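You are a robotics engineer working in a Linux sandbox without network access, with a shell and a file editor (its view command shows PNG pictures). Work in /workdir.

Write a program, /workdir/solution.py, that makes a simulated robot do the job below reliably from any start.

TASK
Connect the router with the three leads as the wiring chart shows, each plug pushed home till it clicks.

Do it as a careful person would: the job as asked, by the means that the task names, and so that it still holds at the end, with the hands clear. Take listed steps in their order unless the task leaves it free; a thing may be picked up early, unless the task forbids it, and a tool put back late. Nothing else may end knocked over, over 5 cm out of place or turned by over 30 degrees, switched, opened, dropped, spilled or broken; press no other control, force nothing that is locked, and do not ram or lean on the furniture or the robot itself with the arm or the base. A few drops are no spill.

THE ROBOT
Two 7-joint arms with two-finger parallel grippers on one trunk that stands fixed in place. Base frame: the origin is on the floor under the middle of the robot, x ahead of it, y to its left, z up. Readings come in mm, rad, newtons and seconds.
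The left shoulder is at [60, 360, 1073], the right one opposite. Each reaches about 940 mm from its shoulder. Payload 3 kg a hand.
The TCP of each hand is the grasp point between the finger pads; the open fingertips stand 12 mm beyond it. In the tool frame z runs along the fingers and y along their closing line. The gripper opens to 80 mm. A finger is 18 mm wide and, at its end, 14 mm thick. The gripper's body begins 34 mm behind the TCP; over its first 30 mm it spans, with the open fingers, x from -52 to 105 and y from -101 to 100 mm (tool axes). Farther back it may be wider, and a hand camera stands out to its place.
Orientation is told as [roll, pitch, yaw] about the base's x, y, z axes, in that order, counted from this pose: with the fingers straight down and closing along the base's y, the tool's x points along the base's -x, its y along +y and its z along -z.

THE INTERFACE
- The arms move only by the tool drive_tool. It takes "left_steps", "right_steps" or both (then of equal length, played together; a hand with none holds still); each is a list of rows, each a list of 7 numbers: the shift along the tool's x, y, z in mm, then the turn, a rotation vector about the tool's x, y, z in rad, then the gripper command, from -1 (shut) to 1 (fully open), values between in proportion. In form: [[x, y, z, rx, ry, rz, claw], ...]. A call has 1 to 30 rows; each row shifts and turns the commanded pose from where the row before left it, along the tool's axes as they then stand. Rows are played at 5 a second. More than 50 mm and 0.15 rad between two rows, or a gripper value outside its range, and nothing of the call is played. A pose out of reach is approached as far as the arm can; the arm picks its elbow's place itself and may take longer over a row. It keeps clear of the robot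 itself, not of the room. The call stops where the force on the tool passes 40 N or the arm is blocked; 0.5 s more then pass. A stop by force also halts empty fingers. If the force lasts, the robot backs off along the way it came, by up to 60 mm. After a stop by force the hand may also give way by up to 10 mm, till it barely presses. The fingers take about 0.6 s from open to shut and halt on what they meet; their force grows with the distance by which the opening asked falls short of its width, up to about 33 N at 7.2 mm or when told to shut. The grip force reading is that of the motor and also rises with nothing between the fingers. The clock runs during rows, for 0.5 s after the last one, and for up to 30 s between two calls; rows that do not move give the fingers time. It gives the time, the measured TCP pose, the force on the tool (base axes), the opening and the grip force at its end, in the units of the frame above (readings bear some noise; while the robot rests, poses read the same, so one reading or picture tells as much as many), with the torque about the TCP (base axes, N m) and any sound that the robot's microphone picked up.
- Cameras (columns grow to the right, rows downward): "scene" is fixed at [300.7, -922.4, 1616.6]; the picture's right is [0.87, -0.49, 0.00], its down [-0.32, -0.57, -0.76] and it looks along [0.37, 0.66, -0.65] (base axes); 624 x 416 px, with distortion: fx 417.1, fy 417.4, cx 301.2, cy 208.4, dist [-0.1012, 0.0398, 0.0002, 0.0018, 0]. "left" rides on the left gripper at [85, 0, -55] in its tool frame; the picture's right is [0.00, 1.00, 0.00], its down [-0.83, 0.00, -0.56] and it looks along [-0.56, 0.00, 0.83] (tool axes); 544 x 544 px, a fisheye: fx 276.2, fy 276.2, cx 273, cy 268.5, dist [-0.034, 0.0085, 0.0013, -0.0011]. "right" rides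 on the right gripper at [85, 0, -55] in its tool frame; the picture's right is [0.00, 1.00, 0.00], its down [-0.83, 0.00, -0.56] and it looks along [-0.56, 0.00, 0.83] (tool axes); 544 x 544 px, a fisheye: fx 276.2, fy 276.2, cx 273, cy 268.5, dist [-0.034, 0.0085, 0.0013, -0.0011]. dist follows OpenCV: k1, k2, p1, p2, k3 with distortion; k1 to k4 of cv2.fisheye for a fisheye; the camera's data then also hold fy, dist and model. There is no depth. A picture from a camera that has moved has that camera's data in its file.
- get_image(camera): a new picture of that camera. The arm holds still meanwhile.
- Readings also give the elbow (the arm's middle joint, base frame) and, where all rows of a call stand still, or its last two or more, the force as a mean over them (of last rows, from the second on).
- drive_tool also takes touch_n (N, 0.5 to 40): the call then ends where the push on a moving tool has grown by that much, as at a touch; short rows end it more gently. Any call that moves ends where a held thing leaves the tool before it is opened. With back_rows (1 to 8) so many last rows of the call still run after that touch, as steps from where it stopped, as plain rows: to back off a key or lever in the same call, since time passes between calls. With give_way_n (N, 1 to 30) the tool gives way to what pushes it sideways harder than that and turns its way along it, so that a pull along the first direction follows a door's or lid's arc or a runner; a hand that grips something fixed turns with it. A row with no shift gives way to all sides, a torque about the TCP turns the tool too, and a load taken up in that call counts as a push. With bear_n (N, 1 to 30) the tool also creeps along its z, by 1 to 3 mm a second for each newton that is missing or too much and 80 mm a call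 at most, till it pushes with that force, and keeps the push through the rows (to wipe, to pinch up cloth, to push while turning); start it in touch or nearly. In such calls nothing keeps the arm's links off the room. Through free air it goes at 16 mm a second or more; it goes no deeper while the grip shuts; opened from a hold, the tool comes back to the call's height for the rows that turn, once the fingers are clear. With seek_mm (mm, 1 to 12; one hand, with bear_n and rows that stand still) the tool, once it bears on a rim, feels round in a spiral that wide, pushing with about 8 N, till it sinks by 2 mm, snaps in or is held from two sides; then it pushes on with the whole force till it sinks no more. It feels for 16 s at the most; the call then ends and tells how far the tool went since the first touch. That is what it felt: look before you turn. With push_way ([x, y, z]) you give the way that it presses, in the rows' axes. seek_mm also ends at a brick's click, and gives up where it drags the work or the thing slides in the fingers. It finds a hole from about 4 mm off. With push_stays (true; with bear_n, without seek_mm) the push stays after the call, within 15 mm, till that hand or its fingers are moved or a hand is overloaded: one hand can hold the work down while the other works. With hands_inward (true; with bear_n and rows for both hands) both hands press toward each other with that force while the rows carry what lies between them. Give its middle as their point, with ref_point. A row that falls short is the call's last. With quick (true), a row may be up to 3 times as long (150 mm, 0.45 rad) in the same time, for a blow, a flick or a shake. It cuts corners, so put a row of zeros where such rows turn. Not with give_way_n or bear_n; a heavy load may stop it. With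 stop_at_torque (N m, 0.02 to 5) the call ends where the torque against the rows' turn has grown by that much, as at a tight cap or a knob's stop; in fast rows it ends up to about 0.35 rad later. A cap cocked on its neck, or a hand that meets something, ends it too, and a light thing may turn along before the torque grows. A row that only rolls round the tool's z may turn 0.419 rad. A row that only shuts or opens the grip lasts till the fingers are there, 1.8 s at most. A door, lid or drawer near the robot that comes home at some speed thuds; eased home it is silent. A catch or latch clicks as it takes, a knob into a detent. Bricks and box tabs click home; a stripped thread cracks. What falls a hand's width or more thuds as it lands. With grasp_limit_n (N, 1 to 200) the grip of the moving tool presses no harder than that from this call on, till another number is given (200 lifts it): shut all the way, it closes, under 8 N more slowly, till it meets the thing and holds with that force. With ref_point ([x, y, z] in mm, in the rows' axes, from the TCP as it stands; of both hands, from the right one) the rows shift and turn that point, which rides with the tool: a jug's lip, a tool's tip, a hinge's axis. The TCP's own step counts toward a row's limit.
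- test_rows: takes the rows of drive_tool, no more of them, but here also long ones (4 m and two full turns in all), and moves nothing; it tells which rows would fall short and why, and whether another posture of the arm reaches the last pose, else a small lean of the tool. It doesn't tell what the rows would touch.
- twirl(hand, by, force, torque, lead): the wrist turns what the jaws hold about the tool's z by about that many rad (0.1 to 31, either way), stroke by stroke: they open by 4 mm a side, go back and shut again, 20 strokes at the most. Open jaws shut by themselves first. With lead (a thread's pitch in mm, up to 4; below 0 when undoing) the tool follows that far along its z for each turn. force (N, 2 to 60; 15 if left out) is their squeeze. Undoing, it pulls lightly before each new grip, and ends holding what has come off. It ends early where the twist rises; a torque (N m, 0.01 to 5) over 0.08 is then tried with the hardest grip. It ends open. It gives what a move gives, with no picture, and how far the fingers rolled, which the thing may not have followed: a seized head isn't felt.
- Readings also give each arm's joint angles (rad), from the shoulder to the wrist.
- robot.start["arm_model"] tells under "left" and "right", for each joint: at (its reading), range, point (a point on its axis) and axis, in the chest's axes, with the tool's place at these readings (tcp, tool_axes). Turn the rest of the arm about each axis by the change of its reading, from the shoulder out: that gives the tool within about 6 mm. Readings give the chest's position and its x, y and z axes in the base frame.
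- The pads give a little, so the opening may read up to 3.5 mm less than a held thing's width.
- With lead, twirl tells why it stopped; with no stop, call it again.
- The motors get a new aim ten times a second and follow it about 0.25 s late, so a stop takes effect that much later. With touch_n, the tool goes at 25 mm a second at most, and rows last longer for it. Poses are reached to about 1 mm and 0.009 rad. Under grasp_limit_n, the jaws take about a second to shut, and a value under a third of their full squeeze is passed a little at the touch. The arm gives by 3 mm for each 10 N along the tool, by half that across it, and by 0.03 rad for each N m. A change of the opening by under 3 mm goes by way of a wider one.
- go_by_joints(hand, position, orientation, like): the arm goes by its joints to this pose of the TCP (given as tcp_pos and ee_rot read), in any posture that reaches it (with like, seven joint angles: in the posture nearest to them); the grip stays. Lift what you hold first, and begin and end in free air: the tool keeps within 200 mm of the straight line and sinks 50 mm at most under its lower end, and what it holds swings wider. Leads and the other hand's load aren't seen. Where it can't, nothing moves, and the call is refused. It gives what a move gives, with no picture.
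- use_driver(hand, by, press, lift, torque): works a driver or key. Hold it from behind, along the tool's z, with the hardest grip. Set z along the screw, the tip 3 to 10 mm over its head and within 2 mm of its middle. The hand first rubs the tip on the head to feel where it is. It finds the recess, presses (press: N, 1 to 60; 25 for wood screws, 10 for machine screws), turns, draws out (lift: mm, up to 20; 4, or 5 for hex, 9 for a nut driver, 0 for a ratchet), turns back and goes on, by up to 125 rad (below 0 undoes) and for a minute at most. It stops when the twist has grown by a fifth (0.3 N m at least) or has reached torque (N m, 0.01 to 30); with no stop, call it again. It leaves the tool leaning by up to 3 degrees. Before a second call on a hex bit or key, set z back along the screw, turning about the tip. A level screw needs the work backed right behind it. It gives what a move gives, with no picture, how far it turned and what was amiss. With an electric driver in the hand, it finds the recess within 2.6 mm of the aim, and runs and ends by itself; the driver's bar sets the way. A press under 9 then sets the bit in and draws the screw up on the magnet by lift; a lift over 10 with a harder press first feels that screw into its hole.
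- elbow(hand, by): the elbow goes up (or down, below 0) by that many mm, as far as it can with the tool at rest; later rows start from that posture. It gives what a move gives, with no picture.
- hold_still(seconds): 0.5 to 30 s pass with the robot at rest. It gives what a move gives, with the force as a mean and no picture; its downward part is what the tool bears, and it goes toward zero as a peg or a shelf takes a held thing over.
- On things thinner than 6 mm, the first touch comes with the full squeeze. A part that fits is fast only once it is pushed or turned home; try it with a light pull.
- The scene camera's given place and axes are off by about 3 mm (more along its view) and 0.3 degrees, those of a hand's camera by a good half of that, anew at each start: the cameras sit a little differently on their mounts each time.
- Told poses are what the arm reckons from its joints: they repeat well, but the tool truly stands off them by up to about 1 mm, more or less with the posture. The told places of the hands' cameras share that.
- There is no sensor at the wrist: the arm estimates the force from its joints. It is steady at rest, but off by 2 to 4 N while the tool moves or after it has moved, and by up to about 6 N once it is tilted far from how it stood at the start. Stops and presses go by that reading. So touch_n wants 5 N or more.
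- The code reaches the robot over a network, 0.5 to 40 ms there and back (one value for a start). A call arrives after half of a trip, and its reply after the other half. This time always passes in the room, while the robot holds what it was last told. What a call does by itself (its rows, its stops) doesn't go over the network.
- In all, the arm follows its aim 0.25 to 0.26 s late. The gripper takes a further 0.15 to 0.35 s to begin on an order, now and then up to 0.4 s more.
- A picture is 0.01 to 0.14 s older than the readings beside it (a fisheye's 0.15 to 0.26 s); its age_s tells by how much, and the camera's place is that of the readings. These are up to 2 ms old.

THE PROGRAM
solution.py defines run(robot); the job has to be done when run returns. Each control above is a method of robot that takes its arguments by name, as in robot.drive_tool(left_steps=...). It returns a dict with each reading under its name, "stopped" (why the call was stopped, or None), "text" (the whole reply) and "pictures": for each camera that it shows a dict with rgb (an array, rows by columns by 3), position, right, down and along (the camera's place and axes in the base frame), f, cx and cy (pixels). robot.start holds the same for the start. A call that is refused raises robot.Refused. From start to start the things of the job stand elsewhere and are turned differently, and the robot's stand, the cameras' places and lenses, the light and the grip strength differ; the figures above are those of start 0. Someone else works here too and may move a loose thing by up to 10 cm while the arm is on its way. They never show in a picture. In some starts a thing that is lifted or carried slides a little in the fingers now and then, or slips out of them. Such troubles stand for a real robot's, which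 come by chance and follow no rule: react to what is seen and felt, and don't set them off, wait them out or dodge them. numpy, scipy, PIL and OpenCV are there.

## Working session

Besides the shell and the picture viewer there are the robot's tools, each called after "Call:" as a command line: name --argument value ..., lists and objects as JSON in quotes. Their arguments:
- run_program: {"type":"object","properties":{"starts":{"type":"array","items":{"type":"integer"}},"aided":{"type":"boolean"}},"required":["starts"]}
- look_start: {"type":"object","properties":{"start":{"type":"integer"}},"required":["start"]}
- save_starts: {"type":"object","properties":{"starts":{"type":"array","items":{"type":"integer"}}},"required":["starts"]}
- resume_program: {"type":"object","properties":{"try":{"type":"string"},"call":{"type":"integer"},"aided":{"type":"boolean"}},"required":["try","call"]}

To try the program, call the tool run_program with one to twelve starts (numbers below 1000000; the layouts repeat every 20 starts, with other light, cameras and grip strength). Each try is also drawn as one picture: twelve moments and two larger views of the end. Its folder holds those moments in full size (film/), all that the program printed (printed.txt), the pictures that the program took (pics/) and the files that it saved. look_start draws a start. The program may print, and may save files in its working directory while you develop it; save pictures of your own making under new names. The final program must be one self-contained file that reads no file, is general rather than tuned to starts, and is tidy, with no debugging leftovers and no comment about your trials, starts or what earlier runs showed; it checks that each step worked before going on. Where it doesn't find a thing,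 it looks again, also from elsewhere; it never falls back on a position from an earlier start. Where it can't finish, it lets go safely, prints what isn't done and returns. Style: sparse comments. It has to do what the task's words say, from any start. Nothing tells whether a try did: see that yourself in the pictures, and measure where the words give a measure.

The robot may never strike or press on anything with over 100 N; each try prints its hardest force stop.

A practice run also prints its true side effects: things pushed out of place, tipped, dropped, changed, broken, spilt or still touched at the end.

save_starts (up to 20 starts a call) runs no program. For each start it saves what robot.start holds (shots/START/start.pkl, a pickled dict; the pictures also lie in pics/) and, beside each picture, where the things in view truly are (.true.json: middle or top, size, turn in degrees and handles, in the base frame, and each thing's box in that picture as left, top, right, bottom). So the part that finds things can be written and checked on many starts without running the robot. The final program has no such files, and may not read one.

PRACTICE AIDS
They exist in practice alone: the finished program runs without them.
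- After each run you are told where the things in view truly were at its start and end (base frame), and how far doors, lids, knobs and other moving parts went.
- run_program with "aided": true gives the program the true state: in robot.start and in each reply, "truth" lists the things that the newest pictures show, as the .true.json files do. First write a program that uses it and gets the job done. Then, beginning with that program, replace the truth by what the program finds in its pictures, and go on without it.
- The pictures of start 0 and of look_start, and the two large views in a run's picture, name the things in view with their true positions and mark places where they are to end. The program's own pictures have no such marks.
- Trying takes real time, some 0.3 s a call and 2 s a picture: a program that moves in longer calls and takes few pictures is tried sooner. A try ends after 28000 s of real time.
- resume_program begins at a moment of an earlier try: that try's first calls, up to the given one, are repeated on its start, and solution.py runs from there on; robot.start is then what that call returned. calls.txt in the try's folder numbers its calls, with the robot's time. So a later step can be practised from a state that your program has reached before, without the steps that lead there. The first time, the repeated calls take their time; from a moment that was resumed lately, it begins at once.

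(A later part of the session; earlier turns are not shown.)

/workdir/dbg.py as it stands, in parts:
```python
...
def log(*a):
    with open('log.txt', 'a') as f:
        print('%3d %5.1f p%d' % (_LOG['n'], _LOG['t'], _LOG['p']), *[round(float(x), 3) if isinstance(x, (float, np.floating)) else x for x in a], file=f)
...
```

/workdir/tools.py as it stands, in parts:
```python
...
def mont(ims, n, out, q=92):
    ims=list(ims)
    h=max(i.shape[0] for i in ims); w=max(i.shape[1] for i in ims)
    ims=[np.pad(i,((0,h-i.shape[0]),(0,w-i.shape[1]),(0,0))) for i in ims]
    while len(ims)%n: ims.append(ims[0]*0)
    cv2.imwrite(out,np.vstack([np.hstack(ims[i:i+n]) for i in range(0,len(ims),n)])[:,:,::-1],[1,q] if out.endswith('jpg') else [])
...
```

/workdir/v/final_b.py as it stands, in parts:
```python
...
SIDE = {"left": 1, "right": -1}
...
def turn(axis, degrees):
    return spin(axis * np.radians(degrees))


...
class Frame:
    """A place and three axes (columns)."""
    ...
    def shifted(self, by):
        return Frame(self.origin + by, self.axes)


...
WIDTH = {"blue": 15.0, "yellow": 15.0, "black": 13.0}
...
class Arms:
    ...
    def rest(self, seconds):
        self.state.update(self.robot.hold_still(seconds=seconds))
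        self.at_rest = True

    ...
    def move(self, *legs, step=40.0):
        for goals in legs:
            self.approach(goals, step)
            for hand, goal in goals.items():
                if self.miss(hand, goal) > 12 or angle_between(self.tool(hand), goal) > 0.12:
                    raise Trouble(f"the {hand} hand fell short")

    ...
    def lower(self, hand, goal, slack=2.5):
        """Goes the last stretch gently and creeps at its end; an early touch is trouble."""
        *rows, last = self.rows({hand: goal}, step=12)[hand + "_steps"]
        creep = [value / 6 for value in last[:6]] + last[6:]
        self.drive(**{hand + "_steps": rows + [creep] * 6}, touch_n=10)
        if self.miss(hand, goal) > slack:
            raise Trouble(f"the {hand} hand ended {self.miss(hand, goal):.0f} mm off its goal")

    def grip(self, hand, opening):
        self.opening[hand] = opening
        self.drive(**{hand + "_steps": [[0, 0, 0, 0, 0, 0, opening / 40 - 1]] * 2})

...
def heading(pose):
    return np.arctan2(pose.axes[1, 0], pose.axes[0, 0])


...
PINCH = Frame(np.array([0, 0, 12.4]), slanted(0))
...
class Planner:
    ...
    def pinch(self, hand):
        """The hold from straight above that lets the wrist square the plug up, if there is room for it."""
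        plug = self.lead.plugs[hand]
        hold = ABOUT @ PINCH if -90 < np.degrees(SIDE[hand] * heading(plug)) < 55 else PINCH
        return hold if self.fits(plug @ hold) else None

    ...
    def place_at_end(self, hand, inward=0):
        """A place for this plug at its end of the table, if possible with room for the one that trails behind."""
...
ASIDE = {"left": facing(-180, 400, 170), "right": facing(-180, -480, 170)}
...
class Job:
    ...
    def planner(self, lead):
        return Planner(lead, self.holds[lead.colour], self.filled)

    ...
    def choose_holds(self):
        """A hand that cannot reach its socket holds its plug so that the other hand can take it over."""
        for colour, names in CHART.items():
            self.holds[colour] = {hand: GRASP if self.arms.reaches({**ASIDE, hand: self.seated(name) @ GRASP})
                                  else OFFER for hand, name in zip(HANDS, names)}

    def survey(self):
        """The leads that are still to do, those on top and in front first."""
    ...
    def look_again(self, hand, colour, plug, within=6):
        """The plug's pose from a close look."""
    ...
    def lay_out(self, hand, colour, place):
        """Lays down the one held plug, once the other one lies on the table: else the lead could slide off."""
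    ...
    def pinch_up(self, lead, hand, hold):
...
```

Call:
run_program --starts '[130,131,132,133,134,135,136,137,138,139]'

```text
start 130: the program ran to its end; ended at 216 s after 168 calls; force stops 0; side effects: none; picture: runs/030_start130/film.png
truly, at the start (base frame, mm): blue lead middle [716.0, 19.0, 803.0]; blue plug middle [721.0, 211.0, 806.0], turned -1.0 degrees; blue plug middle [711.0, -174.0, 806.0], turned 179.0 degrees; yellow lead middle [678.0, -15.0, 803.0]; yellow plug middle [674.0, 178.0, 806.0], turned 1.0 degrees; yellow plug middle [680.0, -207.0, 806.0], turned -179.0 degrees; black lead middle [601.0, -107.0, 803.0]; black plug middle [595.0, 83.0, 806.0], turned 2.0 degrees; black plug middle [606.0, -298.0, 806.0], turned -178.0 degrees; remote control middle [720.0, -350.0, 809.0], turned 160.0 degrees; wiring chart middle [881.0, -495.0, 933.0], turned -89.0 degrees
truly, at the end (base frame, mm): blue lead middle [785.0, 169.0, 962.0]; blue plug middle [783.0, 219.0, 858.0], turned 90.0 degrees; blue plug middle [782.0, 136.0, 859.0], turned 90.0 degrees; yellow lead middle [784.0, -10.0, 954.0]; yellow plug middle [783.0, 88.0, 859.0], turned 90.0 degrees; yellow plug middle [783.0, -93.0, 859.0], turned 90.0 degrees; black lead middle [787.0, -104.0, 955.0]; black plug middle [783.0, -8.0, 860.0], turned 89.0 degrees; black plug middle [783.0, -185.0, 860.0], turned 89.0 degrees; remote control middle [720.0, -350.0, 809.0], turned 160.0 degrees; folded blue t-shirt middle [652.0, 559.0, 771.0], turned -89.0 degrees; folded blue t-shirt middle [655.0, 563.0, 750.0], turned -91.0 degrees
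truly, parts that move: top sideboard drawer slides from 0 (shut) to 308 (open) mm: 0 at the start, 0 to 0 on the way, 0 at the end; left sideboard door turns from 0 (shut) to 108 (open) degrees: 0 at the start, 0 to 0 on the way, 0 at the end; middle sideboard drawer slides from 0 (shut) to 308 (open) mm: 0 at the start, 0 to 0 on the way, 0 at the end; yellow spray button slides from 0 (shut) to 5 (open) mm: -0 at the start, -0 to -0 on the way, -0 at the end

start 131: the program ran to its end; ended at 240 s after 178 calls; force stops 0; side effects: none; picture: runs/030_start131/film.png
truly, at the start (base frame, mm): blue lead middle [660.0, 62.0, 803.0]; blue plug middle [594.0, 242.0, 806.0], turned 19.0 degrees; blue plug middle [698.0, -123.0, 806.0], turned -179.0 degrees; yellow lead middle [646.0, 68.0, 805.0]; yellow plug middle [675.0, 258.0, 806.0], turned -13.0 degrees; yellow plug middle [647.0, -124.0, 806.0], turned -171.0 degrees; black lead middle [608.0, -27.0, 803.0]; black plug middle [601.0, 164.0, 806.0], turned 2.0 degrees; black plug middle [614.0, -217.0, 806.0], turned -178.0 degrees; remote control middle [720.0, -350.0, 809.0], turned 160.0 degrees
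truly, at the end (base frame, mm): blue lead middle [785.0, 169.0, 962.0]; blue plug middle [783.0, 219.0, 859.0], turned 89.0 degrees; blue plug middle [783.0, 136.0, 859.0], turned 91.0 degrees; yellow lead middle [785.0, -10.0, 954.0]; yellow plug middle [783.0, 88.0, 859.0], turned 90.0 degrees; yellow plug middle [783.0, -93.0, 858.0], turned 90.0 degrees; black lead middle [787.0, -104.0, 955.0]; black plug middle [783.0, -8.0, 860.0], turned 89.0 degrees; black plug middle [783.0, -185.0, 860.0], turned 90.0 degrees; remote control middle [720.0, -350.0, 809.0], turned 160.0 degrees; folded blue t-shirt middle [652.0, 558.0, 771.0], turned -89.0 degrees
truly, parts that move: top sideboard drawer slides from 0 (shut) to 308 (open) mm: 0 at the start, 0 to 0 on the way, 0 at the end; yellow spray button slides from 0 (shut) to 5 (open) mm: -0 at the start, -0 to -0 on the way, -0 at the end; left sideboard door turns from 0 (shut) to 108 (open) degrees: 0 at the start, 0 to 0 on the way, 0 at the end

start 132: the program ran to its end; ended at 1054 s after 808 calls; force stops 0; side effects: none; picture: runs/030_start132/film.png
truly, at the start (base frame, mm): blue lead middle [717.0, 12.0, 803.0]; blue plug middle [717.0, 204.0, 806.0], turned 0.0 degrees; blue plug middle [718.0, -181.0, 806.0], turned -180.0 degrees; yellow lead middle [656.0, -15.0, 803.0]; yellow plug middle [671.0, 177.0, 806.0], turned -4.0 degrees; yellow plug middle [640.0, -207.0, 806.0], turned 175.0 degrees; black lead middle [611.0, -114.0, 803.0]; black plug middle [594.0, 76.0, 806.0], turned 5.0 degrees; black plug middle [627.0, -304.0, 806.0], turned -175.0 degrees
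truly, at the end (base frame, mm): blue lead middle [782.0, 107.0, 838.0]; blue plug middle [949.0, 167.0, 810.0], turned -163.0 degrees; blue plug middle [597.0, 104.0, 812.0], turned 177.0 degrees; yellow lead middle [789.0, -63.0, 955.0]; yellow plug middle [784.0, 37.0, 859.0], turned 89.0 degrees; yellow plug middle [783.0, -142.0, 859.0], turned 90.0 degrees; black lead middle [790.0, -155.0, 955.0]; black plug middle [783.0, -58.0, 860.0], turned 90.0 degrees; black plug middle [783.0, -235.0, 860.0], turned 90.0 degrees; remote control middle [720.0, -400.0, 809.0], turned 160.0 degrees; folded blue t-shirt middle [652.0, 509.0, 771.0], turned -89.0 degrees; folded blue t-shirt middle [655.0, 513.0, 750.0], turned -91.0 degrees; blue pot lid middle [680.0, -700.0, 831.0], turned 90.0 degrees; wiring chart middle [884.0, -555.0, 933.0], turned -90.0 degrees; blue-lidded travel pot middle [680.0, -700.0, 817.0], turned 90.0 degrees; soap pump leaflet middle [878.0, 588.0, 873.0], turned -90.0 degrees
truly, parts that move: top sideboard drawer slides from 0 (shut) to 308 (open) mm: 0 at the start, 0 to 0 on the way, 0 at the end; left sideboard door turns from 0 (shut) to 108 (open) degrees: 0 at the start, 0 to 0 on the way, 0 at the end; yellow spray button slides from 0 (shut) to 5 (open) mm: -0 at the start, -0 to -0 on the way, -0 at the end
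Trying again: the plug slipped out of the right hand
Trying again: the plug slipped out of the left hand
Trying again: the plug slipped out of the right hand
Trying again: the plug slipped out of the left hand
Trying again: the plug slipped out of the right hand
Trying again: the left hand did not get the plug squarely
Trying again: the left hand did not get the plug squarely
Trying again: the left hand did not get the plug squarely
Trying again: the left hand did not get the plug squarely
Trying again: the left hand did not get the plug squarely
Trying again: the left hand did not get the plug squarely
Trying again: the left hand did not get the plug squarely
Trying again: the left hand did not get the plug squarely
Trying again: the left hand did not get the plug squarely
Trying again: the left hand did not get the plug squarely
Trying again: the left hand did not get the plug squarely
Trying again: the left hand did not get the plug squarely
Trying again: the left hand did not get the plug squarely
Trying again: the left hand did not get the plug squarely
Trying again: the left hand did not get the plug squarely
Trying again: the left hand did not get the plug squarely
Trying again: the left hand did not get the plug squarely
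Trying again: the left hand did not get the plug squarely
Trying again: the left hand did not get the plug squarely
Trying again: the left hand did not get the plug squarely
Trying again: the left hand did not get the plug squarely
Trying again: the left hand did not get the plug squarely
Trying again: the left hand did not get the plug squarely
Trying again: the left hand did not get the plug squarely
Trying again: the left hand did not get the plug squarely
Trying again: the left hand did not get the plug squarely
Trying again: the left hand did not get the plug squarely
Trying again: the left hand did not get the plug squarely
Trying again: the left hand did not get the plug squarely
Trying again: the left hand did not get the plug squarely
Not done: the blue lead from modem LAN to WAN

start 133: the program ran to its end; ended at 236 s after 181 calls; force stops 0; side effects: none; picture: runs/030_start133/film.png
truly, at the start (base frame, mm): blue lead middle [717.0, 37.0, 803.0]; blue plug middle [716.0, 229.0, 806.0], turned 0.0 degrees; blue plug middle [718.0, -156.0, 806.0], turned -180.0 degrees; yellow lead middle [635.0, 28.0, 803.0]; yellow plug middle [620.0, 220.0, 806.0], turned 4.0 degrees; yellow plug middle [649.0, -163.0, 806.0], turned -176.0 degrees; black lead middle [596.0, -42.0, 803.0]; black plug middle [593.0, 149.0, 806.0], turned 1.0 degrees; black plug middle [600.0, -233.0, 806.0], turned -179.0 degrees; remote control middle [720.0, -350.0, 809.0], turned 160.0 degrees
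truly, at the end (base frame, mm): blue lead middle [789.0, 169.0, 962.0]; blue plug middle [783.0, 219.0, 858.0], turned 90.0 degrees; blue plug middle [783.0, 136.0, 859.0], turned 90.0 degrees; yellow lead middle [787.0, -11.0, 954.0]; yellow plug middle [783.0, 88.0, 858.0], turned 90.0 degrees; yellow plug middle [783.0, -93.0, 859.0], turned 90.0 degrees; black lead middle [789.0, -104.0, 955.0]; black plug middle [783.0, -8.0, 860.0], turned 89.0 degrees; black plug middle [783.0, -185.0, 860.0], turned 90.0 degrees; remote control middle [720.0, -350.0, 809.0], turned 160.0 degrees; folded blue t-shirt middle [652.0, 558.0, 771.0], turned -89.0 degrees
truly, parts that move: top sideboard drawer slides from 0 (shut) to 308 (open) mm: 0 at the start, 0 to 0 on the way, 0 at the end; yellow spray button slides from 0 (shut) to 5 (open) mm: -0 at the start, -0 to -0 on the way, -0 at the end; left sideboard door turns from 0 (shut) to 108 (open) degrees: 0 at the start, 0 to 0 on the way, 0 at the end

start 134: the program ran to its end; ended at 377 s after 267 calls; force stops 0; side effects: none; picture: runs/030_start134/film.png
truly, at the start (base frame, mm): blue lead middle [715.0, 60.0, 803.0]; blue plug middle [714.0, 252.0, 806.0], turned 0.0 degrees; blue plug middle [716.0, -133.0, 806.0], turned -180.0 degrees; yellow lead middle [654.0, 34.0, 803.0]; yellow plug middle [653.0, 227.0, 806.0], turned 0.0 degrees; yellow plug middle [654.0, -158.0, 806.0], turned -180.0 degrees; black lead middle [604.0, 7.0, 803.0]; black plug middle [611.0, 197.0, 806.0], turned -2.0 degrees; black plug middle [597.0, -184.0, 806.0], turned 178.0 degrees
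truly, at the end (base frame, mm): blue lead middle [785.0, 170.0, 962.0]; blue plug middle [783.0, 219.0, 859.0], turned 90.0 degrees; blue plug middle [783.0, 136.0, 858.0], turned 89.0 degrees; yellow lead middle [789.0, -10.0, 954.0]; yellow plug middle [782.0, 88.0, 859.0], turned 90.0 degrees; yellow plug middle [782.0, -93.0, 859.0], turned 90.0 degrees; black lead middle [791.0, -104.0, 955.0]; black plug middle [783.0, -8.0, 860.0], turned 90.0 degrees; black plug middle [783.0, -185.0, 860.0], turned 91.0 degrees; remote control middle [720.0, -350.0, 809.0], turned 160.0 degrees; folded blue t-shirt middle [652.0, 559.0, 771.0], turned -89.0 degrees
truly, parts that move: top sideboard drawer slides from 0 (shut) to 308 (open) mm: 0 at the start, 0 to 0 on the way, 0 at the end; left sideboard door turns from 0 (shut) to 108 (open) degrees: 0 at the start, 0 to 0 on the way, 0 at the end; yellow spray button slides from 0 (shut) to 5 (open) mm: -0 at the start, -0 to -0 on the way, -0 at the end
Trying again: the plug slipped out of the left hand
Trying again: the plug slipped out of the right hand

start 135: the program ran to its end; ended at 247 s after 181 calls; force stops 0; side effects: none; picture: runs/030_start135/film.png
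truly, at the start (base frame, mm): blue lead middle [711.0, 109.0, 803.0]; blue plug middle [704.0, 301.0, 806.0], turned 2.0 degrees; blue plug middle [719.0, -84.0, 806.0], turned -178.0 degrees; yellow lead middle [634.0, 91.0, 803.0]; yellow plug middle [618.0, 283.0, 806.0], turned 5.0 degrees; yellow plug middle [650.0, -101.0, 806.0], turned -175.0 degrees; black lead middle [617.0, -24.0, 803.0]; black plug middle [607.0, 167.0, 806.0], turned 3.0 degrees; black plug middle [626.0, -214.0, 806.0], turned -177.0 degrees; remote control middle [720.0, -300.0, 809.0], turned 160.0 degrees
truly, at the end (base frame, mm): blue lead middle [785.0, 219.0, 962.0]; blue plug middle [783.0, 269.0, 859.0], turned 90.0 degrees; blue plug middle [783.0, 186.0, 858.0], turned 91.0 degrees; yellow lead middle [784.0, 40.0, 954.0]; yellow plug middle [783.0, 138.0, 859.0], turned 90.0 degrees; yellow plug middle [783.0, -43.0, 858.0], turned 90.0 degrees; black lead middle [787.0, -55.0, 955.0]; black plug middle [783.0, 42.0, 860.0], turned 90.0 degrees; black plug middle [783.0, -135.0, 860.0], turned 90.0 degrees; remote control middle [720.0, -300.0, 809.0], turned 160.0 degrees; folded blue t-shirt middle [652.0, 608.0, 771.0], turned -89.0 degrees
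truly, parts that move: top sideboard drawer slides from 0 (shut) to 308 (open) mm: 0 at the start, 0 to 0 on the way, 0 at the end; left sideboard door turns from 0 (shut) to 108 (open) degrees: 0 at the start, 0 to 0 on the way, 0 at the end

start 136: the program ran to its end; ended at 294 s after 220 calls; force stops 0; side effects: none; picture: runs/030_start136/film.png
truly, at the start (base frame, mm): blue lead middle [700.0, 64.0, 803.0]; blue plug middle [684.0, 256.0, 806.0], turned 5.0 degrees; blue plug middle [716.0, -128.0, 806.0], turned -175.0 degrees; yellow lead middle [643.0, 39.0, 803.0]; yellow plug middle [640.0, 232.0, 806.0], turned 1.0 degrees; yellow plug middle [645.0, -153.0, 806.0], turned -179.0 degrees; black lead middle [601.0, -91.0, 803.0]; black plug middle [609.0, 100.0, 806.0], turned -3.0 degrees; black plug middle [592.0, -281.0, 806.0], turned 177.0 degrees; remote control middle [720.0, -350.0, 809.0], turned 160.0 degrees; folded blue t-shirt middle [652.0, 559.0, 771.0], turned -89.0 degrees; folded blue t-shirt middle [655.0, 563.0, 750.0], turned -91.0 degrees
truly, at the end (base frame, mm): blue lead middle [786.0, 169.0, 962.0]; blue plug middle [783.0, 219.0, 859.0], turned 90.0 degrees; blue plug middle [783.0, 137.0, 858.0], turned 90.0 degrees; yellow lead middle [786.0, -10.0, 954.0]; yellow plug middle [783.0, 88.0, 858.0], turned 90.0 degrees; yellow plug middle [783.0, -93.0, 859.0], turned 90.0 degrees; black lead middle [787.0, -104.0, 955.0]; black plug middle [783.0, -8.0, 860.0], turned 90.0 degrees; black plug middle [783.0, -185.0, 860.0], turned 90.0 degrees; remote control middle [720.0, -350.0, 809.0], turned 160.0 degrees; folded blue t-shirt middle [652.0, 559.0, 771.0], turned -89.0 degrees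; folded blue t-shirt middle [655.0, 563.0, 750.0], turned -91.0 degrees
truly, parts that move: top sideboard drawer slides from 0 (shut) to 308 (open) mm: 0 at the start, 0 to 0 on the way, 0 at the end; yellow spray button slides from 0 (shut) to 5 (open) mm: -0 at the start, -0 to -0 on the way, -0 at the end; left sideboard door turns from 0 (shut) to 108 (open) degrees: 0 at the start, 0 to 0 on the way, 0 at the end
Trying again: the plug slipped out of the right hand
Trying again: the plug slipped out of the left hand

start 137: the program ran to its end; ended at 240 s after 172 calls; force stops 0; side effects: none; picture: runs/030_start137/film.png
truly, at the start (base frame, mm): blue lead middle [702.0, 163.0, 803.0]; blue plug middle [721.0, 355.0, 806.0], turned -5.0 degrees; blue plug middle [684.0, -28.0, 806.0], turned 175.0 degrees; yellow lead middle [608.0, 146.0, 803.0]; yellow plug middle [596.0, 337.0, 806.0], turned 7.0 degrees; yellow plug middle [578.0, -40.0, 806.0], turned 160.0 degrees; black lead middle [646.0, 79.0, 803.0]; black plug middle [642.0, 269.0, 806.0], turned 1.0 degrees; black plug middle [648.0, -112.0, 806.0], turned 179.0 degrees; remote control middle [720.0, -250.0, 809.0], turned 160.0 degrees; wiring chart middle [878.0, -442.0, 933.0], turned -90.0 degrees
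truly, at the end (base frame, mm): blue lead middle [775.0, 270.0, 961.0]; blue plug middle [783.0, 319.0, 859.0], turned 89.0 degrees; blue plug middle [782.0, 236.0, 859.0], turned -90.0 degrees; yellow lead middle [787.0, 90.0, 954.0]; yellow plug middle [783.0, 188.0, 858.0], turned 90.0 degrees; yellow plug middle [783.0, 7.0, 859.0], turned 90.0 degrees; black lead middle [784.0, -4.0, 955.0]; black plug middle [783.0, 92.0, 860.0], turned 90.0 degrees; black plug middle [783.0, -85.0, 860.0], turned 89.0 degrees; remote control middle [720.0, -250.0, 809.0], turned 160.0 degrees; folded blue t-shirt middle [652.0, 659.0, 771.0], turned -89.0 degrees
truly, parts that move: top sideboard drawer slides from 0 (shut) to 308 (open) mm: 0 at the start, 0 to 0 on the way, 0 at the end; left sideboard door turns from 0 (shut) to 108 (open) degrees: 0 at the start, 0 to 0 on the way, 0 at the end; yellow spray button slides from 0 (shut) to 5 (open) mm: -0 at the start, -0 to -0 on the way, -0 at the end

start 138: the program ran to its end; ended at 319 s after 239 calls; force stops 0; side effects: none; picture: runs/030_start138/film.png
truly, at the start (base frame, mm): blue lead middle [706.0, 68.0, 803.0]; blue plug middle [708.0, 260.0, 806.0], turned -1.0 degrees; blue plug middle [704.0, -125.0, 806.0], turned 179.0 degrees; yellow lead middle [665.0, 67.0, 803.0]; yellow plug middle [669.0, 260.0, 806.0], turned -1.0 degrees; yellow plug middle [661.0, -125.0, 806.0], turned 179.0 degrees; black lead middle [600.0, -52.0, 803.0]; black plug middle [602.0, 139.0, 806.0], turned -1.0 degrees; black plug middle [598.0, -243.0, 806.0], turned 179.0 degrees; remote control middle [720.0, -300.0, 809.0], turned 160.0 degrees; wiring chart middle [880.0, -459.0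, 933.0], turned -89.0 degrees
truly, at the end (base frame, mm): blue lead middle [787.0, 220.0, 962.0]; blue plug middle [783.0, 270.0, 859.0], turned 89.0 degrees; blue plug middle [783.0, 186.0, 858.0], turned 90.0 degrees; yellow lead middle [786.0, 40.0, 954.0]; yellow plug middle [783.0, 138.0, 859.0], turned 91.0 degrees; yellow plug middle [783.0, -43.0, 859.0], turned 90.0 degrees; black lead middle [788.0, -54.0, 955.0]; black plug middle [783.0, 42.0, 860.0], turned 90.0 degrees; black plug middle [783.0, -135.0, 860.0], turned 90.0 degrees; remote control middle [720.0, -300.0, 809.0], turned 160.0 degrees; folded blue t-shirt middle [652.0, 609.0, 771.0], turned -89.0 degrees; folded blue t-shirt middle [655.0, 613.0, 750.0], turned -91.0 degrees
truly, parts that move: top sideboard drawer slides from 0 (shut) to 308 (open) mm: 0 at the start, 0 to 0 on the way, 0 at the end; left sideboard door turns from 0 (shut) to 108 (open) degrees: 0 at the start, 0 to 0 on the way, 0 at the end; yellow spray button slides from 0 (shut) to 5 (open) mm: -0 at the start, -0 to -0 on the way, -0 at the end
Trying again: the plug slipped out of the right hand
Trying again: the plug slipped out of the left hand

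start 139: the program ran to its end; ended at 229 s after 179 calls; force stops 0; side effects: none; picture: runs/030_start139/film.png
truly, at the start (base frame, mm): blue lead middle [713.0, 32.0, 803.0]; blue plug middle [710.0, 224.0, 806.0], turned 1.0 degrees; blue plug middle [716.0, -161.0, 806.0], turned -179.0 degrees; yellow lead middle [652.0, 30.0, 803.0]; yellow plug middle [654.0, 223.0, 806.0], turned -1.0 degrees; yellow plug middle [650.0, -162.0, 806.0], turned 179.0 degrees; black lead middle [618.0, 15.0, 803.0]; black plug middle [624.0, 206.0, 806.0], turned -2.0 degrees; black plug middle [613.0, -175.0, 806.0], turned 178.0 degrees; remote control middle [720.0, -350.0, 809.0], turned 160.0 degrees
truly, at the end (base frame, mm): blue lead middle [781.0, 169.0, 962.0]; blue plug middle [782.0, 219.0, 859.0], turned 90.0 degrees; blue plug middle [782.0, 136.0, 859.0], turned 90.0 degrees; yellow lead middle [784.0, -10.0, 955.0]; yellow plug middle [782.0, 88.0, 859.0], turned 90.0 degrees; yellow plug middle [783.0, -93.0, 858.0], turned 91.0 degrees; black lead middle [787.0, -104.0, 955.0]; black plug middle [783.0, -8.0, 860.0], turned 91.0 degrees; black plug middle [783.0, -185.0, 860.0], turned 90.0 degrees; remote control middle [720.0, -350.0, 809.0], turned 160.0 degrees; folded blue t-shirt middle [652.0, 558.0, 771.0], turned -89.0 degrees
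truly, parts that move: top sideboard drawer slides from 0 (shut) to 308 (open) mm: 0 at the start, 0 to 0 on the way, 0 at the end; yellow spray button slides from 0 (shut) to 5 (open) mm: -0 at the start, -0 to -0 on the way, -0 at the end; left sideboard door turns from 0 (shut) to 108 (open) degrees: 0 at the start, 0 to 0 on the way, 0 at the end
```

View /workdir/runs/030_start132/film.png

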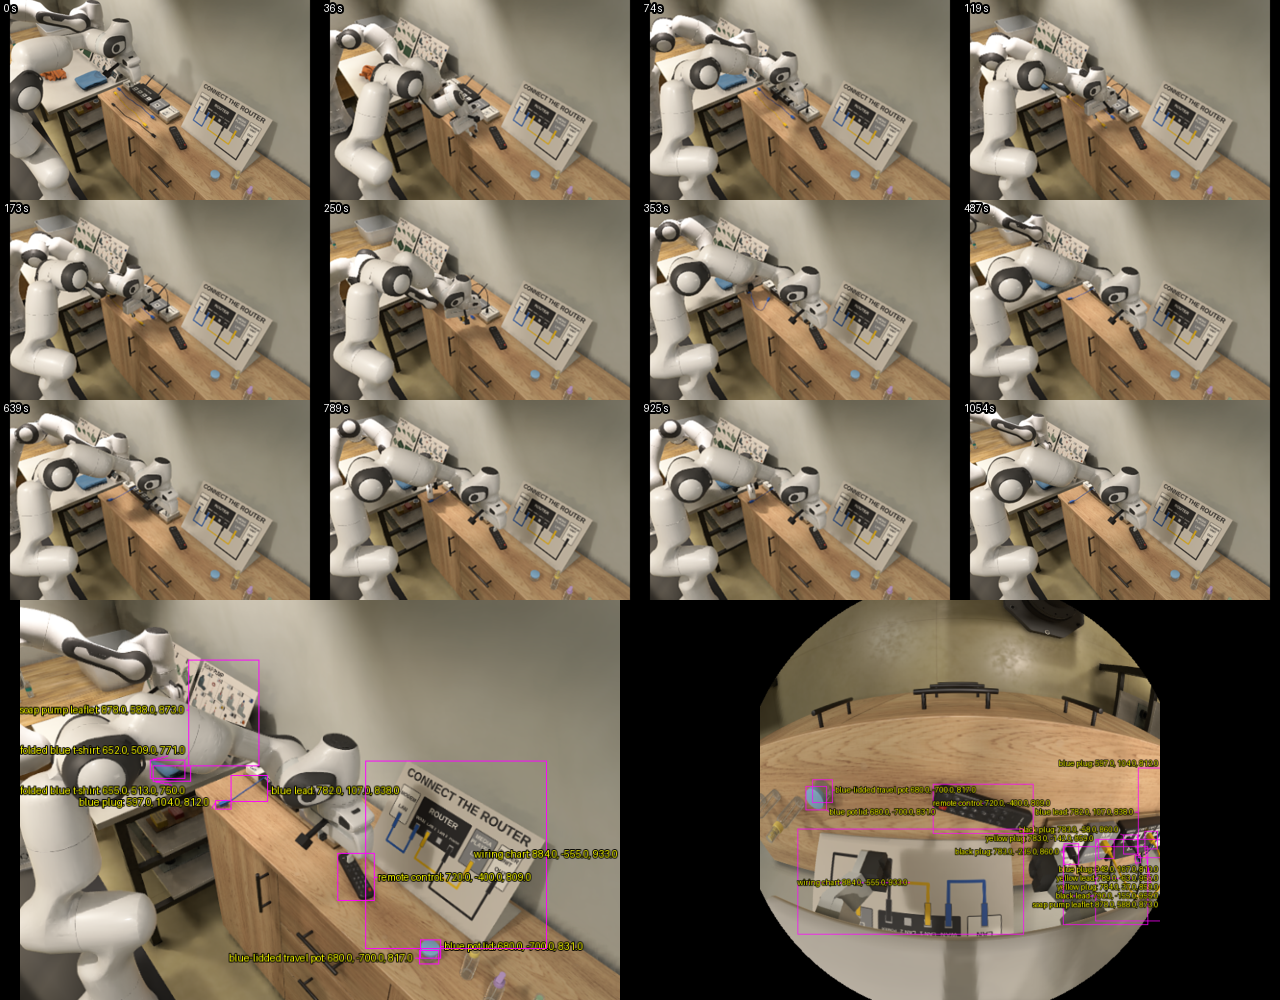

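```bash
cd /workdir && cat mkexp.sh tools.py && ls runs/030_start132/pics/*.png | sed 's#.*/##' | tr '\n' ' ' | cut -c1-1500; echo; grep -n get_image runs/030_start132/calls.txt | awk '{print $1}' | cut -d: -f2 | tr '\n' ' ' | cut -c1-700
```

```text
# usage: mkexp.sh rundir expfile   (practice only: experiment appended to the sources)
cd /workdir; python3 - "$1" "$2" <<'P'
import sys
from h import *
b,m,hs=calib(sys.argv[1])
cal=repr((b.origin.tolist(),b.axes.tolist(),{k:(x.origin.tolist(),x.axes.tolist()) for k,x in m.items()},{k:v.tolist() for k,v in hs.items()}))
bview(sys.argv[1],9); import h
wood=repr({k:v.tolist() for k,v in h._W[sys.argv[1]].items()})
pre=f'''
def resumed(robot):
    job=Job(robot); o,a,m,hs={cal}
    job.arms.board=Frame(np.array(o),np.array(a)); job.arms.mounts={{k:Frame(*map(np.array,x)) for k,x in m.items()}}
    job.holes={{k:np.array(v) for k,v in hs.items()}}; job.arms.wood={{k:np.float32(v) for k,v in {wood}.items()}}
    for hand in HANDS: job.arms.opening[hand]=0.0 if job.arms.width(hand)<18 else job.arms.width(hand)
    return job
def see(job,tag,colour):
    job.arms.robot.hold_still(seconds=0.8)
    t=job.arms.robot.get_image(camera='scene').get('truth'); t=t['things'] if isinstance(t,dict) else t
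    log('SEE',tag,' '.join(f"{{(np.array(x['centre'])-job.arms.board.origin).round().astype(int).tolist()}}y{{x['yaw']:.0f}}t{{x['tilt']}}" for x in t if x['name']==colour+' plug'))
'''
open('solution.py','w').write(src+pre+open(sys.argv[2]).read()+open('dbg.py').read())
P
import pickle, numpy as np, cv2, glob, json
def load(f):
    return pickle.load(open(f,'rb'))
def mont(ims, n, out, q=92):
    ims=list(ims)
    h=max(i.shape[0] for i in ims); w=max(i.shape[1] for i in ims)
    ims=[np.pad(i,((0,h-i.shape[0]),(0,w-i.shape[1]),(0,0))) for i in ims]
    while len(ims)%n: ims.append(ims[0]*0)
    cv2.imwrite(out,np.vstack([np.hstack(ims[i:i+n]) for i in range(0,len(ims),n)])[:,:,::-1],[1,q] if out.endswith('jpg') else [])
def project(p, X):
    X=np.asarray(X,float); d=X-np.asarray(p['position'])
    c=np.stack([d@np.asarray(p['right']),d@np.asarray(p['down']),d@np.asarray(p['along'])],-1)
    k=p['dist']
    if p['model']=='fisheye':
        r=np.hypot(c[...,0],c[...,1])+1e-9; t=np.arctan2(r,c[...,2]); t2=t*t
        s=t*(1+t2*(k[0]+t2*(k[1]+t2*(k[2]+t2*k[3]))))/r
        x,y=c[...,0]*s,c[...,1]*s
    else:
        a,b=c[...,0]/c[...,2],c[...,1]/c[...,2]; r2=a*a+b*b; g=1+r2*(k[0]+r2*(k[1]+r2*k[4]))
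        x=a*g+2*k[2]*a*b+k[3]*(r2+2*a*a); y=b*g+k[2]*(r2+2*b*b)+2*k[3]*a*b
    return np.stack([p['cx']+p['f']*x,p['cy']+p['fy']*y],-1)
def ray(p,uv):
    uv=np.asarray(uv,float); x=(uv[...,0]-p['cx'])/p['f']; y=(uv[...,1]-p['cy'])/p['fy']; k=p['dist']
    if p['model']=='fisheye':
        td=np.hypot(x,y)+1e-12; t=td.copy()
        for _ in range(10):
            t2=t*t; t=td/(1+t2*(k[0]+t2*(k[1]+t2*(k[2]+t2*k[3]))))
        c=np.stack([np.sin(t)*x/td,np.sin(t)*y/td,np.cos(t)],-1)
    else:
        q=cv2.undistortPoints(np.stack([x,y],-1).reshape(-1,1,2),np.eye(3),np.array(k,float)).reshape(uv.shape)
        c=np.concatenate([q,np.ones(q.shape[:-1]+(1,))],-1); c/=np.linalg.norm(c,axis=-1,keepdims=True)
    return c@np.array([p['right'],p['down'],p['along']])
def ortho(p,x0,x1,y0,y1,z,s):
    xs=np.arange(x1,x0,-1/s); ys=np.arange(y1,y0,-1/s)
    X=np.stack(np.broadcast_arrays(xs[:,None],ys[None,:],z),-1)
    uv=project(p,X).astype(np.float32)
    return cv2.remap(p['rgb'],uv[...,0],uv[...,1],cv2.INTER_CUBIC)
def crop(im,u0,v0,u1,v1,s): return cv2.resize(np.ascontiguousarray(im[v0:v1,u0:u1]),None,fx=s,fy=s,interpolation=cv2.INTER_CUBIC)
def grid(im,x1,y1,s,step=10):
    im=im.copy()
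    for x in range(int(x1//step*step),int(x1-im.shape[0]/s),-step):
        v=int((x1-x)*s); cv2.line(im,(0,v),(12,v),(255,0,0),1); cv2.putText(im,str(x),(14,v+4),0,0.4,(255,0,0),1)
    for y in range(int(y1//step*step),int(y1-im.shape[1]/s),-step):
        u=int((y1-y)*s); cv2.line(im,(u,0),(u,12),(255,0,0),1); cv2.putText(im,str(y),(u-12,24),0,0.4,(255,0,0),1)
    return im
000_left.png 000_right.png 000_scene.png 004_left.png 005_right.png 009_left.png 010_right.png 013_left.png 014_right.png 018_left.png 019_right.png 028_left.png 029_right.png 033_left.png 042_right.png 054_left.png 065_right.png 075_left.png 076_right.png 080_left.png 089_left.png 090_right.png 094_right.png 109_left.png 110_right.png 114_left.png 123_right.png 138_right.png 149_left.png 150_right.png 153_left.png 167_left.png 168_right.png 171_right.png 180_left.png 190_left.png 191_right.png 195_left.png 203_right.png 213_left.png 223_right.png 232_left.png 233_right.png 236_left.png 240_right.png 247_left.png 248_right.png 251_left.png 260_right.png 270_left.png 292_right.png 302_right.png 311_left.png 312_right.png 316_left.png 324_right.png 342_left.png 343_right.png 346_left.png 347_right.png 351_left.png 360_left.png 361_right.png 364_left.png 365_right.png 368_left.png 378_left.png 379_right.png 382_left.png 383_right.png 386_left.png 396_left.png 397_right.png 400_left.png 401_right.png 404_left.png 413_left.png 414_right.png 418_left.png 419_right.png 422_left.png 431_left.png 432_right.png 435_left.png 436_right.png 439_left.png 449_left.png 450_right.png 453_left.png 454_right.png 457_left.png 467_left.png 468_right.png 471_left.png 472_right.png 475_left.png 484_left.png 485_right.png 488_left.png 489_right.png 492_left.png 502_left.png 503_right.png 506_left.png 507_right.png 510_left.png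 519_left.png 520_right.png 524_left.png 525_right.png 528_left.png 537_le

3 4 7 8 11 12 15 16 25 26 29 37 46 55 63 64 67 74 75 78 90 91 94 102 115 124 125 128 140 141 144 152 161 162 165 173 182 191 199 200 203 206 213 214 217 225 234 254 263 272 273 276 284 301 302 305 306 309 318 319 322 323 326 335 336 339 340 343 352 353 356 357 360 369 370 373 374 377 386 387 390 391 394 403 404 407 408 411 420 421 424 425 428 437 438 441 442 445 454 455 458 459 462 471 472 475 476 479 488 489 492 493 496 505 506 509 510 513 522 523 526 527 530 539 540 543 544 547 556 557 560 561 564 573 574 577 578 581 590 591 594 595 598 607 608 611 612 615 624 625 628 629 632 641 642 645 646 649 658 659 662 663 666 675 676 679 680 683 692 693 696 697 700 709 710 713 714 717 726 727 730 731
```

```bash
cd /workdir && sed -n '262,320p' runs/030_start132/calls.txt | awk '{printf "%s:%s:%s ", $1,$2,substr($4,1,4)}'; echo; python3 - <<'E'
import cv2,numpy as np
from tools import mont
d='runs/030_start132/pics/'
ims=[]
for f in ['292_right','302_right','311_left','312_right','316_left','324_right','342_left','346_left','351_left']:
    im=cv2.imread(d+f+'.png')[:,:,::-1].copy()[60:480]; cv2.putText(im,f,(5,20),0,0.7,(255,0,0),2); ims.append(cv2.resize(im,None,fx=0.85,fy=0.85))
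mont(ims,3,'v/f132.jpg')
E
```

```text
262:377.7:hold 263:377.7:get_ 264:379.1:driv 265:380.6:driv 266:382.3:driv 267:383.9:driv 268:384.6:driv 269:386.1:driv 270:389.1:driv 271:390.1:hold 272:390.1:get_ 273:390.3:get_ 274:394.1:driv 275:395.1:hold 276:395.2:get_ 277:396.1:driv 278:398.2:driv 279:399.5:driv 280:400.2:driv 281:401.8:driv 282:403.4:driv 283:404.4:hold 284:404.4:get_ 285:405.5:driv 286:407.6:driv 287:408.9:driv 288:409.7:driv 289:411.2:driv 290:414.5:driv 291:415.4:driv 292:416.7:driv 293:419.7:driv 294:421.8:driv 295:423.2:driv 296:424.6:driv 297:425.6:driv 298:428.4:driv 299:430.5:driv 300:431.5:hold 301:431.6:get_ 302:431.7:get_ 303:433.5:driv 304:434.5:hold 305:434.6:get_ 306:434.7:get_ 307:437.0:driv 308:438.1:hold 309:438.1:get_ 310:441.4:driv 311:442.7:driv 312:444.0:driv 313:445.0:driv 314:447.3:driv 315:448.0:driv 316:450.2:driv 317:451.2:hold 318:451.2:get_ 319:451.4:get_ 320:453.3:driv 
```

View /workdir/v/f132.jpg

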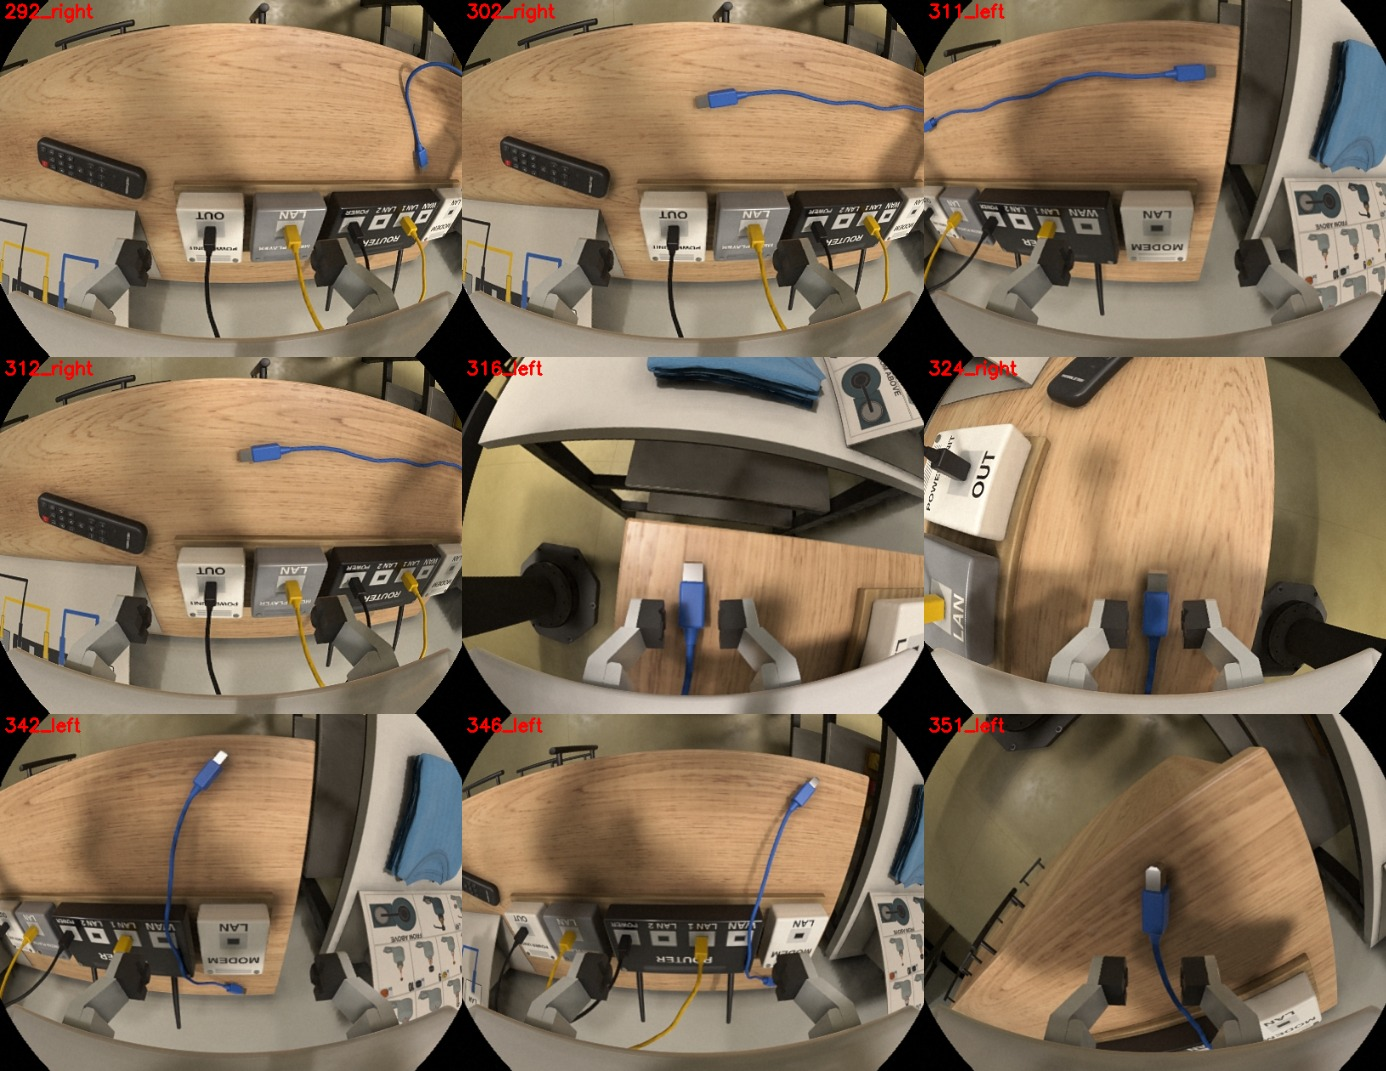

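```bash
cd /workdir && cmp solution.py v/final_b.py && cat > e5.py <<'E'
def run(robot):
    job=resumed(robot); arms=job.arms; job.choose_holds()
    job.filled={'LAN 1':'left','media LAN':'right','POWER':'left','OUT':'right'}
    lead=job.survey()[0]
    pl=job.planner(lead); hand='left'; hold=pl.pinch(hand)
    def tr(tag):
        t=robot.get_image(camera='left').get('truth'); t=t['things'] if isinstance(t,dict) else t
        log(tag,[( (np.array(x['centre'])-arms.board.origin).round(1).tolist(),{k:v for k,v in x.items() if k not in('centre','box','name')}) for x in t if x['name']=='blue plug'])
    log('survey',{h:(p.origin,np.degrees(heading(p))) for h,p in lead.plugs.items()},hold is PINCH)
    arms.opening[hand]=25
    arms.move({**ASIDE, hand: (lead.plugs[hand] @ hold).shifted(Z * 45)})
    plug=job.look_again(hand,'blue',lead.plugs[hand]); log('close',plug.origin,np.degrees(heading(plug))); tr('before')
    arms.lower(hand,plug@hold); arms.rest(0.5); tr('lowered')
    arms.grip(hand,0); arms.rest(0.5); tr('gripped')
    arms.move({hand: plug.shifted(Z * 25) @ hold}, step=20); arms.rest(0.5); tr('lifted')
E
sh mkexp.sh 030_start132 e5.py
```

```text
(no output)
```

Call:
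resume_program --try "runs/030_start132" --call 298 --aided true

```text
start 132: the program ran to its end; ended at 448 s after 27 calls; force stops 0; side effects: blue lead b is still touched; picture: runs/031_start132/film.png
truly, at the start (base frame, mm): blue lead middle [717.0, 12.0, 803.0]; blue plug middle [717.0, 204.0, 806.0], turned 0.0 degrees; blue plug middle [718.0, -181.0, 806.0], turned -180.0 degrees; yellow lead middle [656.0, -15.0, 803.0]; yellow plug middle [671.0, 177.0, 806.0], turned -4.0 degrees; yellow plug middle [640.0, -207.0, 806.0], turned 175.0 degrees; black lead middle [611.0, -114.0, 803.0]; black plug middle [594.0, 76.0, 806.0], turned 5.0 degrees; black plug middle [627.0, -304.0, 806.0], turned -175.0 degrees
truly, at the end (base frame, mm): blue lead middle [786.0, 112.0, 842.0]; blue plug middle [607.0, 146.0, 836.0], turned 141.0 degrees; yellow lead middle [789.0, -63.0, 955.0]; yellow plug middle [784.0, 37.0, 859.0], turned 89.0 degrees; yellow plug middle [783.0, -142.0, 859.0], turned 90.0 degrees; black lead middle [790.0, -155.0, 955.0]; black plug middle [783.0, -58.0, 860.0], turned 90.0 degrees; black plug middle [783.0, -235.0, 860.0], turned 90.0 degrees; remote control middle [720.0, -400.0, 809.0], turned 160.0 degrees; blue pot lid middle [680.0, -700.0, 831.0], turned 90.0 degrees; wiring chart middle [884.0, -555.0, 933.0], turned -90.0 degrees; blue-lidded travel pot middle [680.0, -700.0, 817.0], turned 90.0 degrees; folded blue t-shirt middle [652.0, 509.0, 771.0], turned -89.0 degrees; yellow spray button middle [710.0, -790.0, 911.0], slid to -0.0 (shut 0.0, open 5.0); clear spray cover middle [710.0, -790.0, 907.0], turned 160.0 degrees; folded blue t-shirt middle [655.0, 513.0, 750.0],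 turned -91.0 degrees
truly, parts that move: top sideboard drawer slides from 0 (shut) to 308 (open) mm: 0 at the start, 0 to 0 on the way, 0 at the end; left sideboard door turns from 0 (shut) to 108 (open) degrees: 0 at the start, 0 to 0 on the way, 0 at the end; yellow spray button slides from 0 (shut) to 5 (open) mm: -0 at the start, -0 to -0 on the way, -0 at the end
```

```bash
cd /workdir && cp v/final_b.py solution.py; d=$(ls -d runs/*_start132 | tail -1); echo $d; grep -v "\.truth\|\.test" $d/log.txt | cut -c1-420; ls $d/pics
```

```text
runs/031_start132
  7 430.7 p0    .drive  l [672.7, 167.5, 977.1] w79.6 F[-0.8, 0.5, -1.4] r [672.9, -212.4, 976.4] w80.1 F[0.2, -0.1, 2.0]  
  8 431.7 p0    .hold_ {'seconds': 0.5}  
 11 434.1 p2    .drive  l [657.8, 28.5, 996.3] w79.6 F[0.9, 0.6, -0.2] r [656.8, -331.8, 995.8] w80.1 F[-0.1, 0.6, 1.1]  
 12 435.1 p2    .hold_ {'seconds': 0.5}  
 14 435.1 p4 survey {'left': (array([-175.6,  107.8,  -39.5]), np.float64(141.436525126842))} True
 15 437.7 p4    .drive  l [608.0, 144.9, 864.2] w24.7 F[-0.1, -1.2, -1.2] r [602.4, -442.0, 1016.3] w80.1 F[-0.6, -0.7, 0.7]  
 16 438.8 p4    .hold_ {'seconds': 0.5}  
 17 438.8 p5 close [-174.4  106.5  -39.5] 141.376
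 18 438.8 p6 before [([161.8, 135.3, -35.1], {'size': [15.0, 13.0, 51.0], 'yaw': 163.0, 'tilt': 81, 'foot_top_z': [798.0, 824.0]}), ([-176.2, 109.3, -35.1], {'size': [15.0, 13.0, 51.0], 'yaw': -161.0, 'tilt': 79, 'foot_top_z': [797.0, 825.0]})]
 19 442.1 p6    .drive {'touch_n': 10} l [608.4, 144.9, 818.6] w24.7 F[-0.5, 0.0, -0.5]  
 20 443.1 p6    .hold_ {'seconds': 0.5}  
 21 443.1 p7 lowered [([161.8, 135.3, -35.1], {'size': [15.0, 13.0, 51.0], 'yaw': 163.0, 'tilt': 81, 'foot_top_z': [798.0, 824.0]}), ([-176.2, 109.3, -35.1], {'size': [15.0, 13.0, 51.0], 'yaw': -161.0, 'tilt': 79, 'foot_top_z': [797.0, 825.0]})]
 22 444.5 p7    .drive  l [608.4, 144.9, 818.6] w12.2 F[0.0, -0.7, -0.2]  
 23 445.5 p7    .hold_ {'seconds': 0.5}  
 24 445.5 p8 gripped [([162.8, 133.3, -36.1], {'size': [15.0, 13.0, 51.0], 'yaw': -159.0, 'tilt': 80, 'foot_top_z': [798.0, 822.0]}), ([-176.2, 108.3, -36.1], {'size': [15.0, 13.0, 51.0], 'yaw': 141.0, 'tilt': 80, 'foot_top_z': [799.0, 822.0]})]
 25 446.5 p8    .drive  l [608.8, 144.4, 844.0] w12.2 F[0.8, -1.0, -0.9]  
 26 447.5 p8    .hold_ {'seconds': 0.5}  
 27 447.5 p9 lifted [([166.8, 133.3, -36.1], {'size': [15.0, 13.0, 51.0], 'yaw': -142.0, 'tilt': 81, 'foot_top_z': [798.0, 821.0]}), ([-176.2, 108.3, -10.1], {'size': [15.0, 13.0, 51.0], 'yaw': 141.0, 'tilt': 80, 'foot_top_z': [824.0, 847.0]})]
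349_left.json
349_left.png
350_right.json
350_right.png
353_left.json
353_left.png
354_right.json
354_right.png
358_left.json
358_left.png
359_left.json
359_left.png
362_left.json
362_left.png
365_left.json
365_left.png
368_left.json
368_left.png
```

```bash
cd /workdir && cat > e6.py <<'E'
def run(robot):
    job=resumed(robot); arms=job.arms; job.choose_holds()
    job.filled={'LAN 1':'left','media LAN':'right','POWER':'left','OUT':'right'}
    lead=job.survey()[0]
    pl=job.planner(lead); hand='left'; hold=pl.pinch(hand)
    def tr(tag):
        arms.rest(0.8)
        for cam in ('right','left'):
            t=robot.get_image(camera=cam).get('truth'); t=t['things'] if isinstance(t,dict) else t
            log(tag,cam,[(x['centre'],x['yaw'],x['tilt'],x['foot_top_z']) for x in t if x['name']=='blue plug'])
    WIDTH['blue']=13.0
    job.pinch_up(lead,hand,hold)
    WIDTH['blue']=15.0
    place=pl.place_at_end(hand)
    arms.move({hand: place.shifted([20, -140 * SIDE[hand], 100]) @ hold}, step=20)
    lay=job.lay; job.lay=lambda p: None
    job.lay_out(hand,'blue',place); tr('out')
    up=place.shifted([0,-20,110])
    arms.move({hand: up@hold},step=20); tr('up')
    for a in (45,70,90):
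        arms.move({hand: up@Frame(np.zeros(3),turn(X,-a*SIDE[hand]))@hold},step=20); tr(f'roll{a}')
    arms.move({hand: up@hold},step=20); tr('back')
    lay({hand:place}); tr('laid')
E
sh mkexp.sh 030_start132 e6.py
```

```text
(no output)
```

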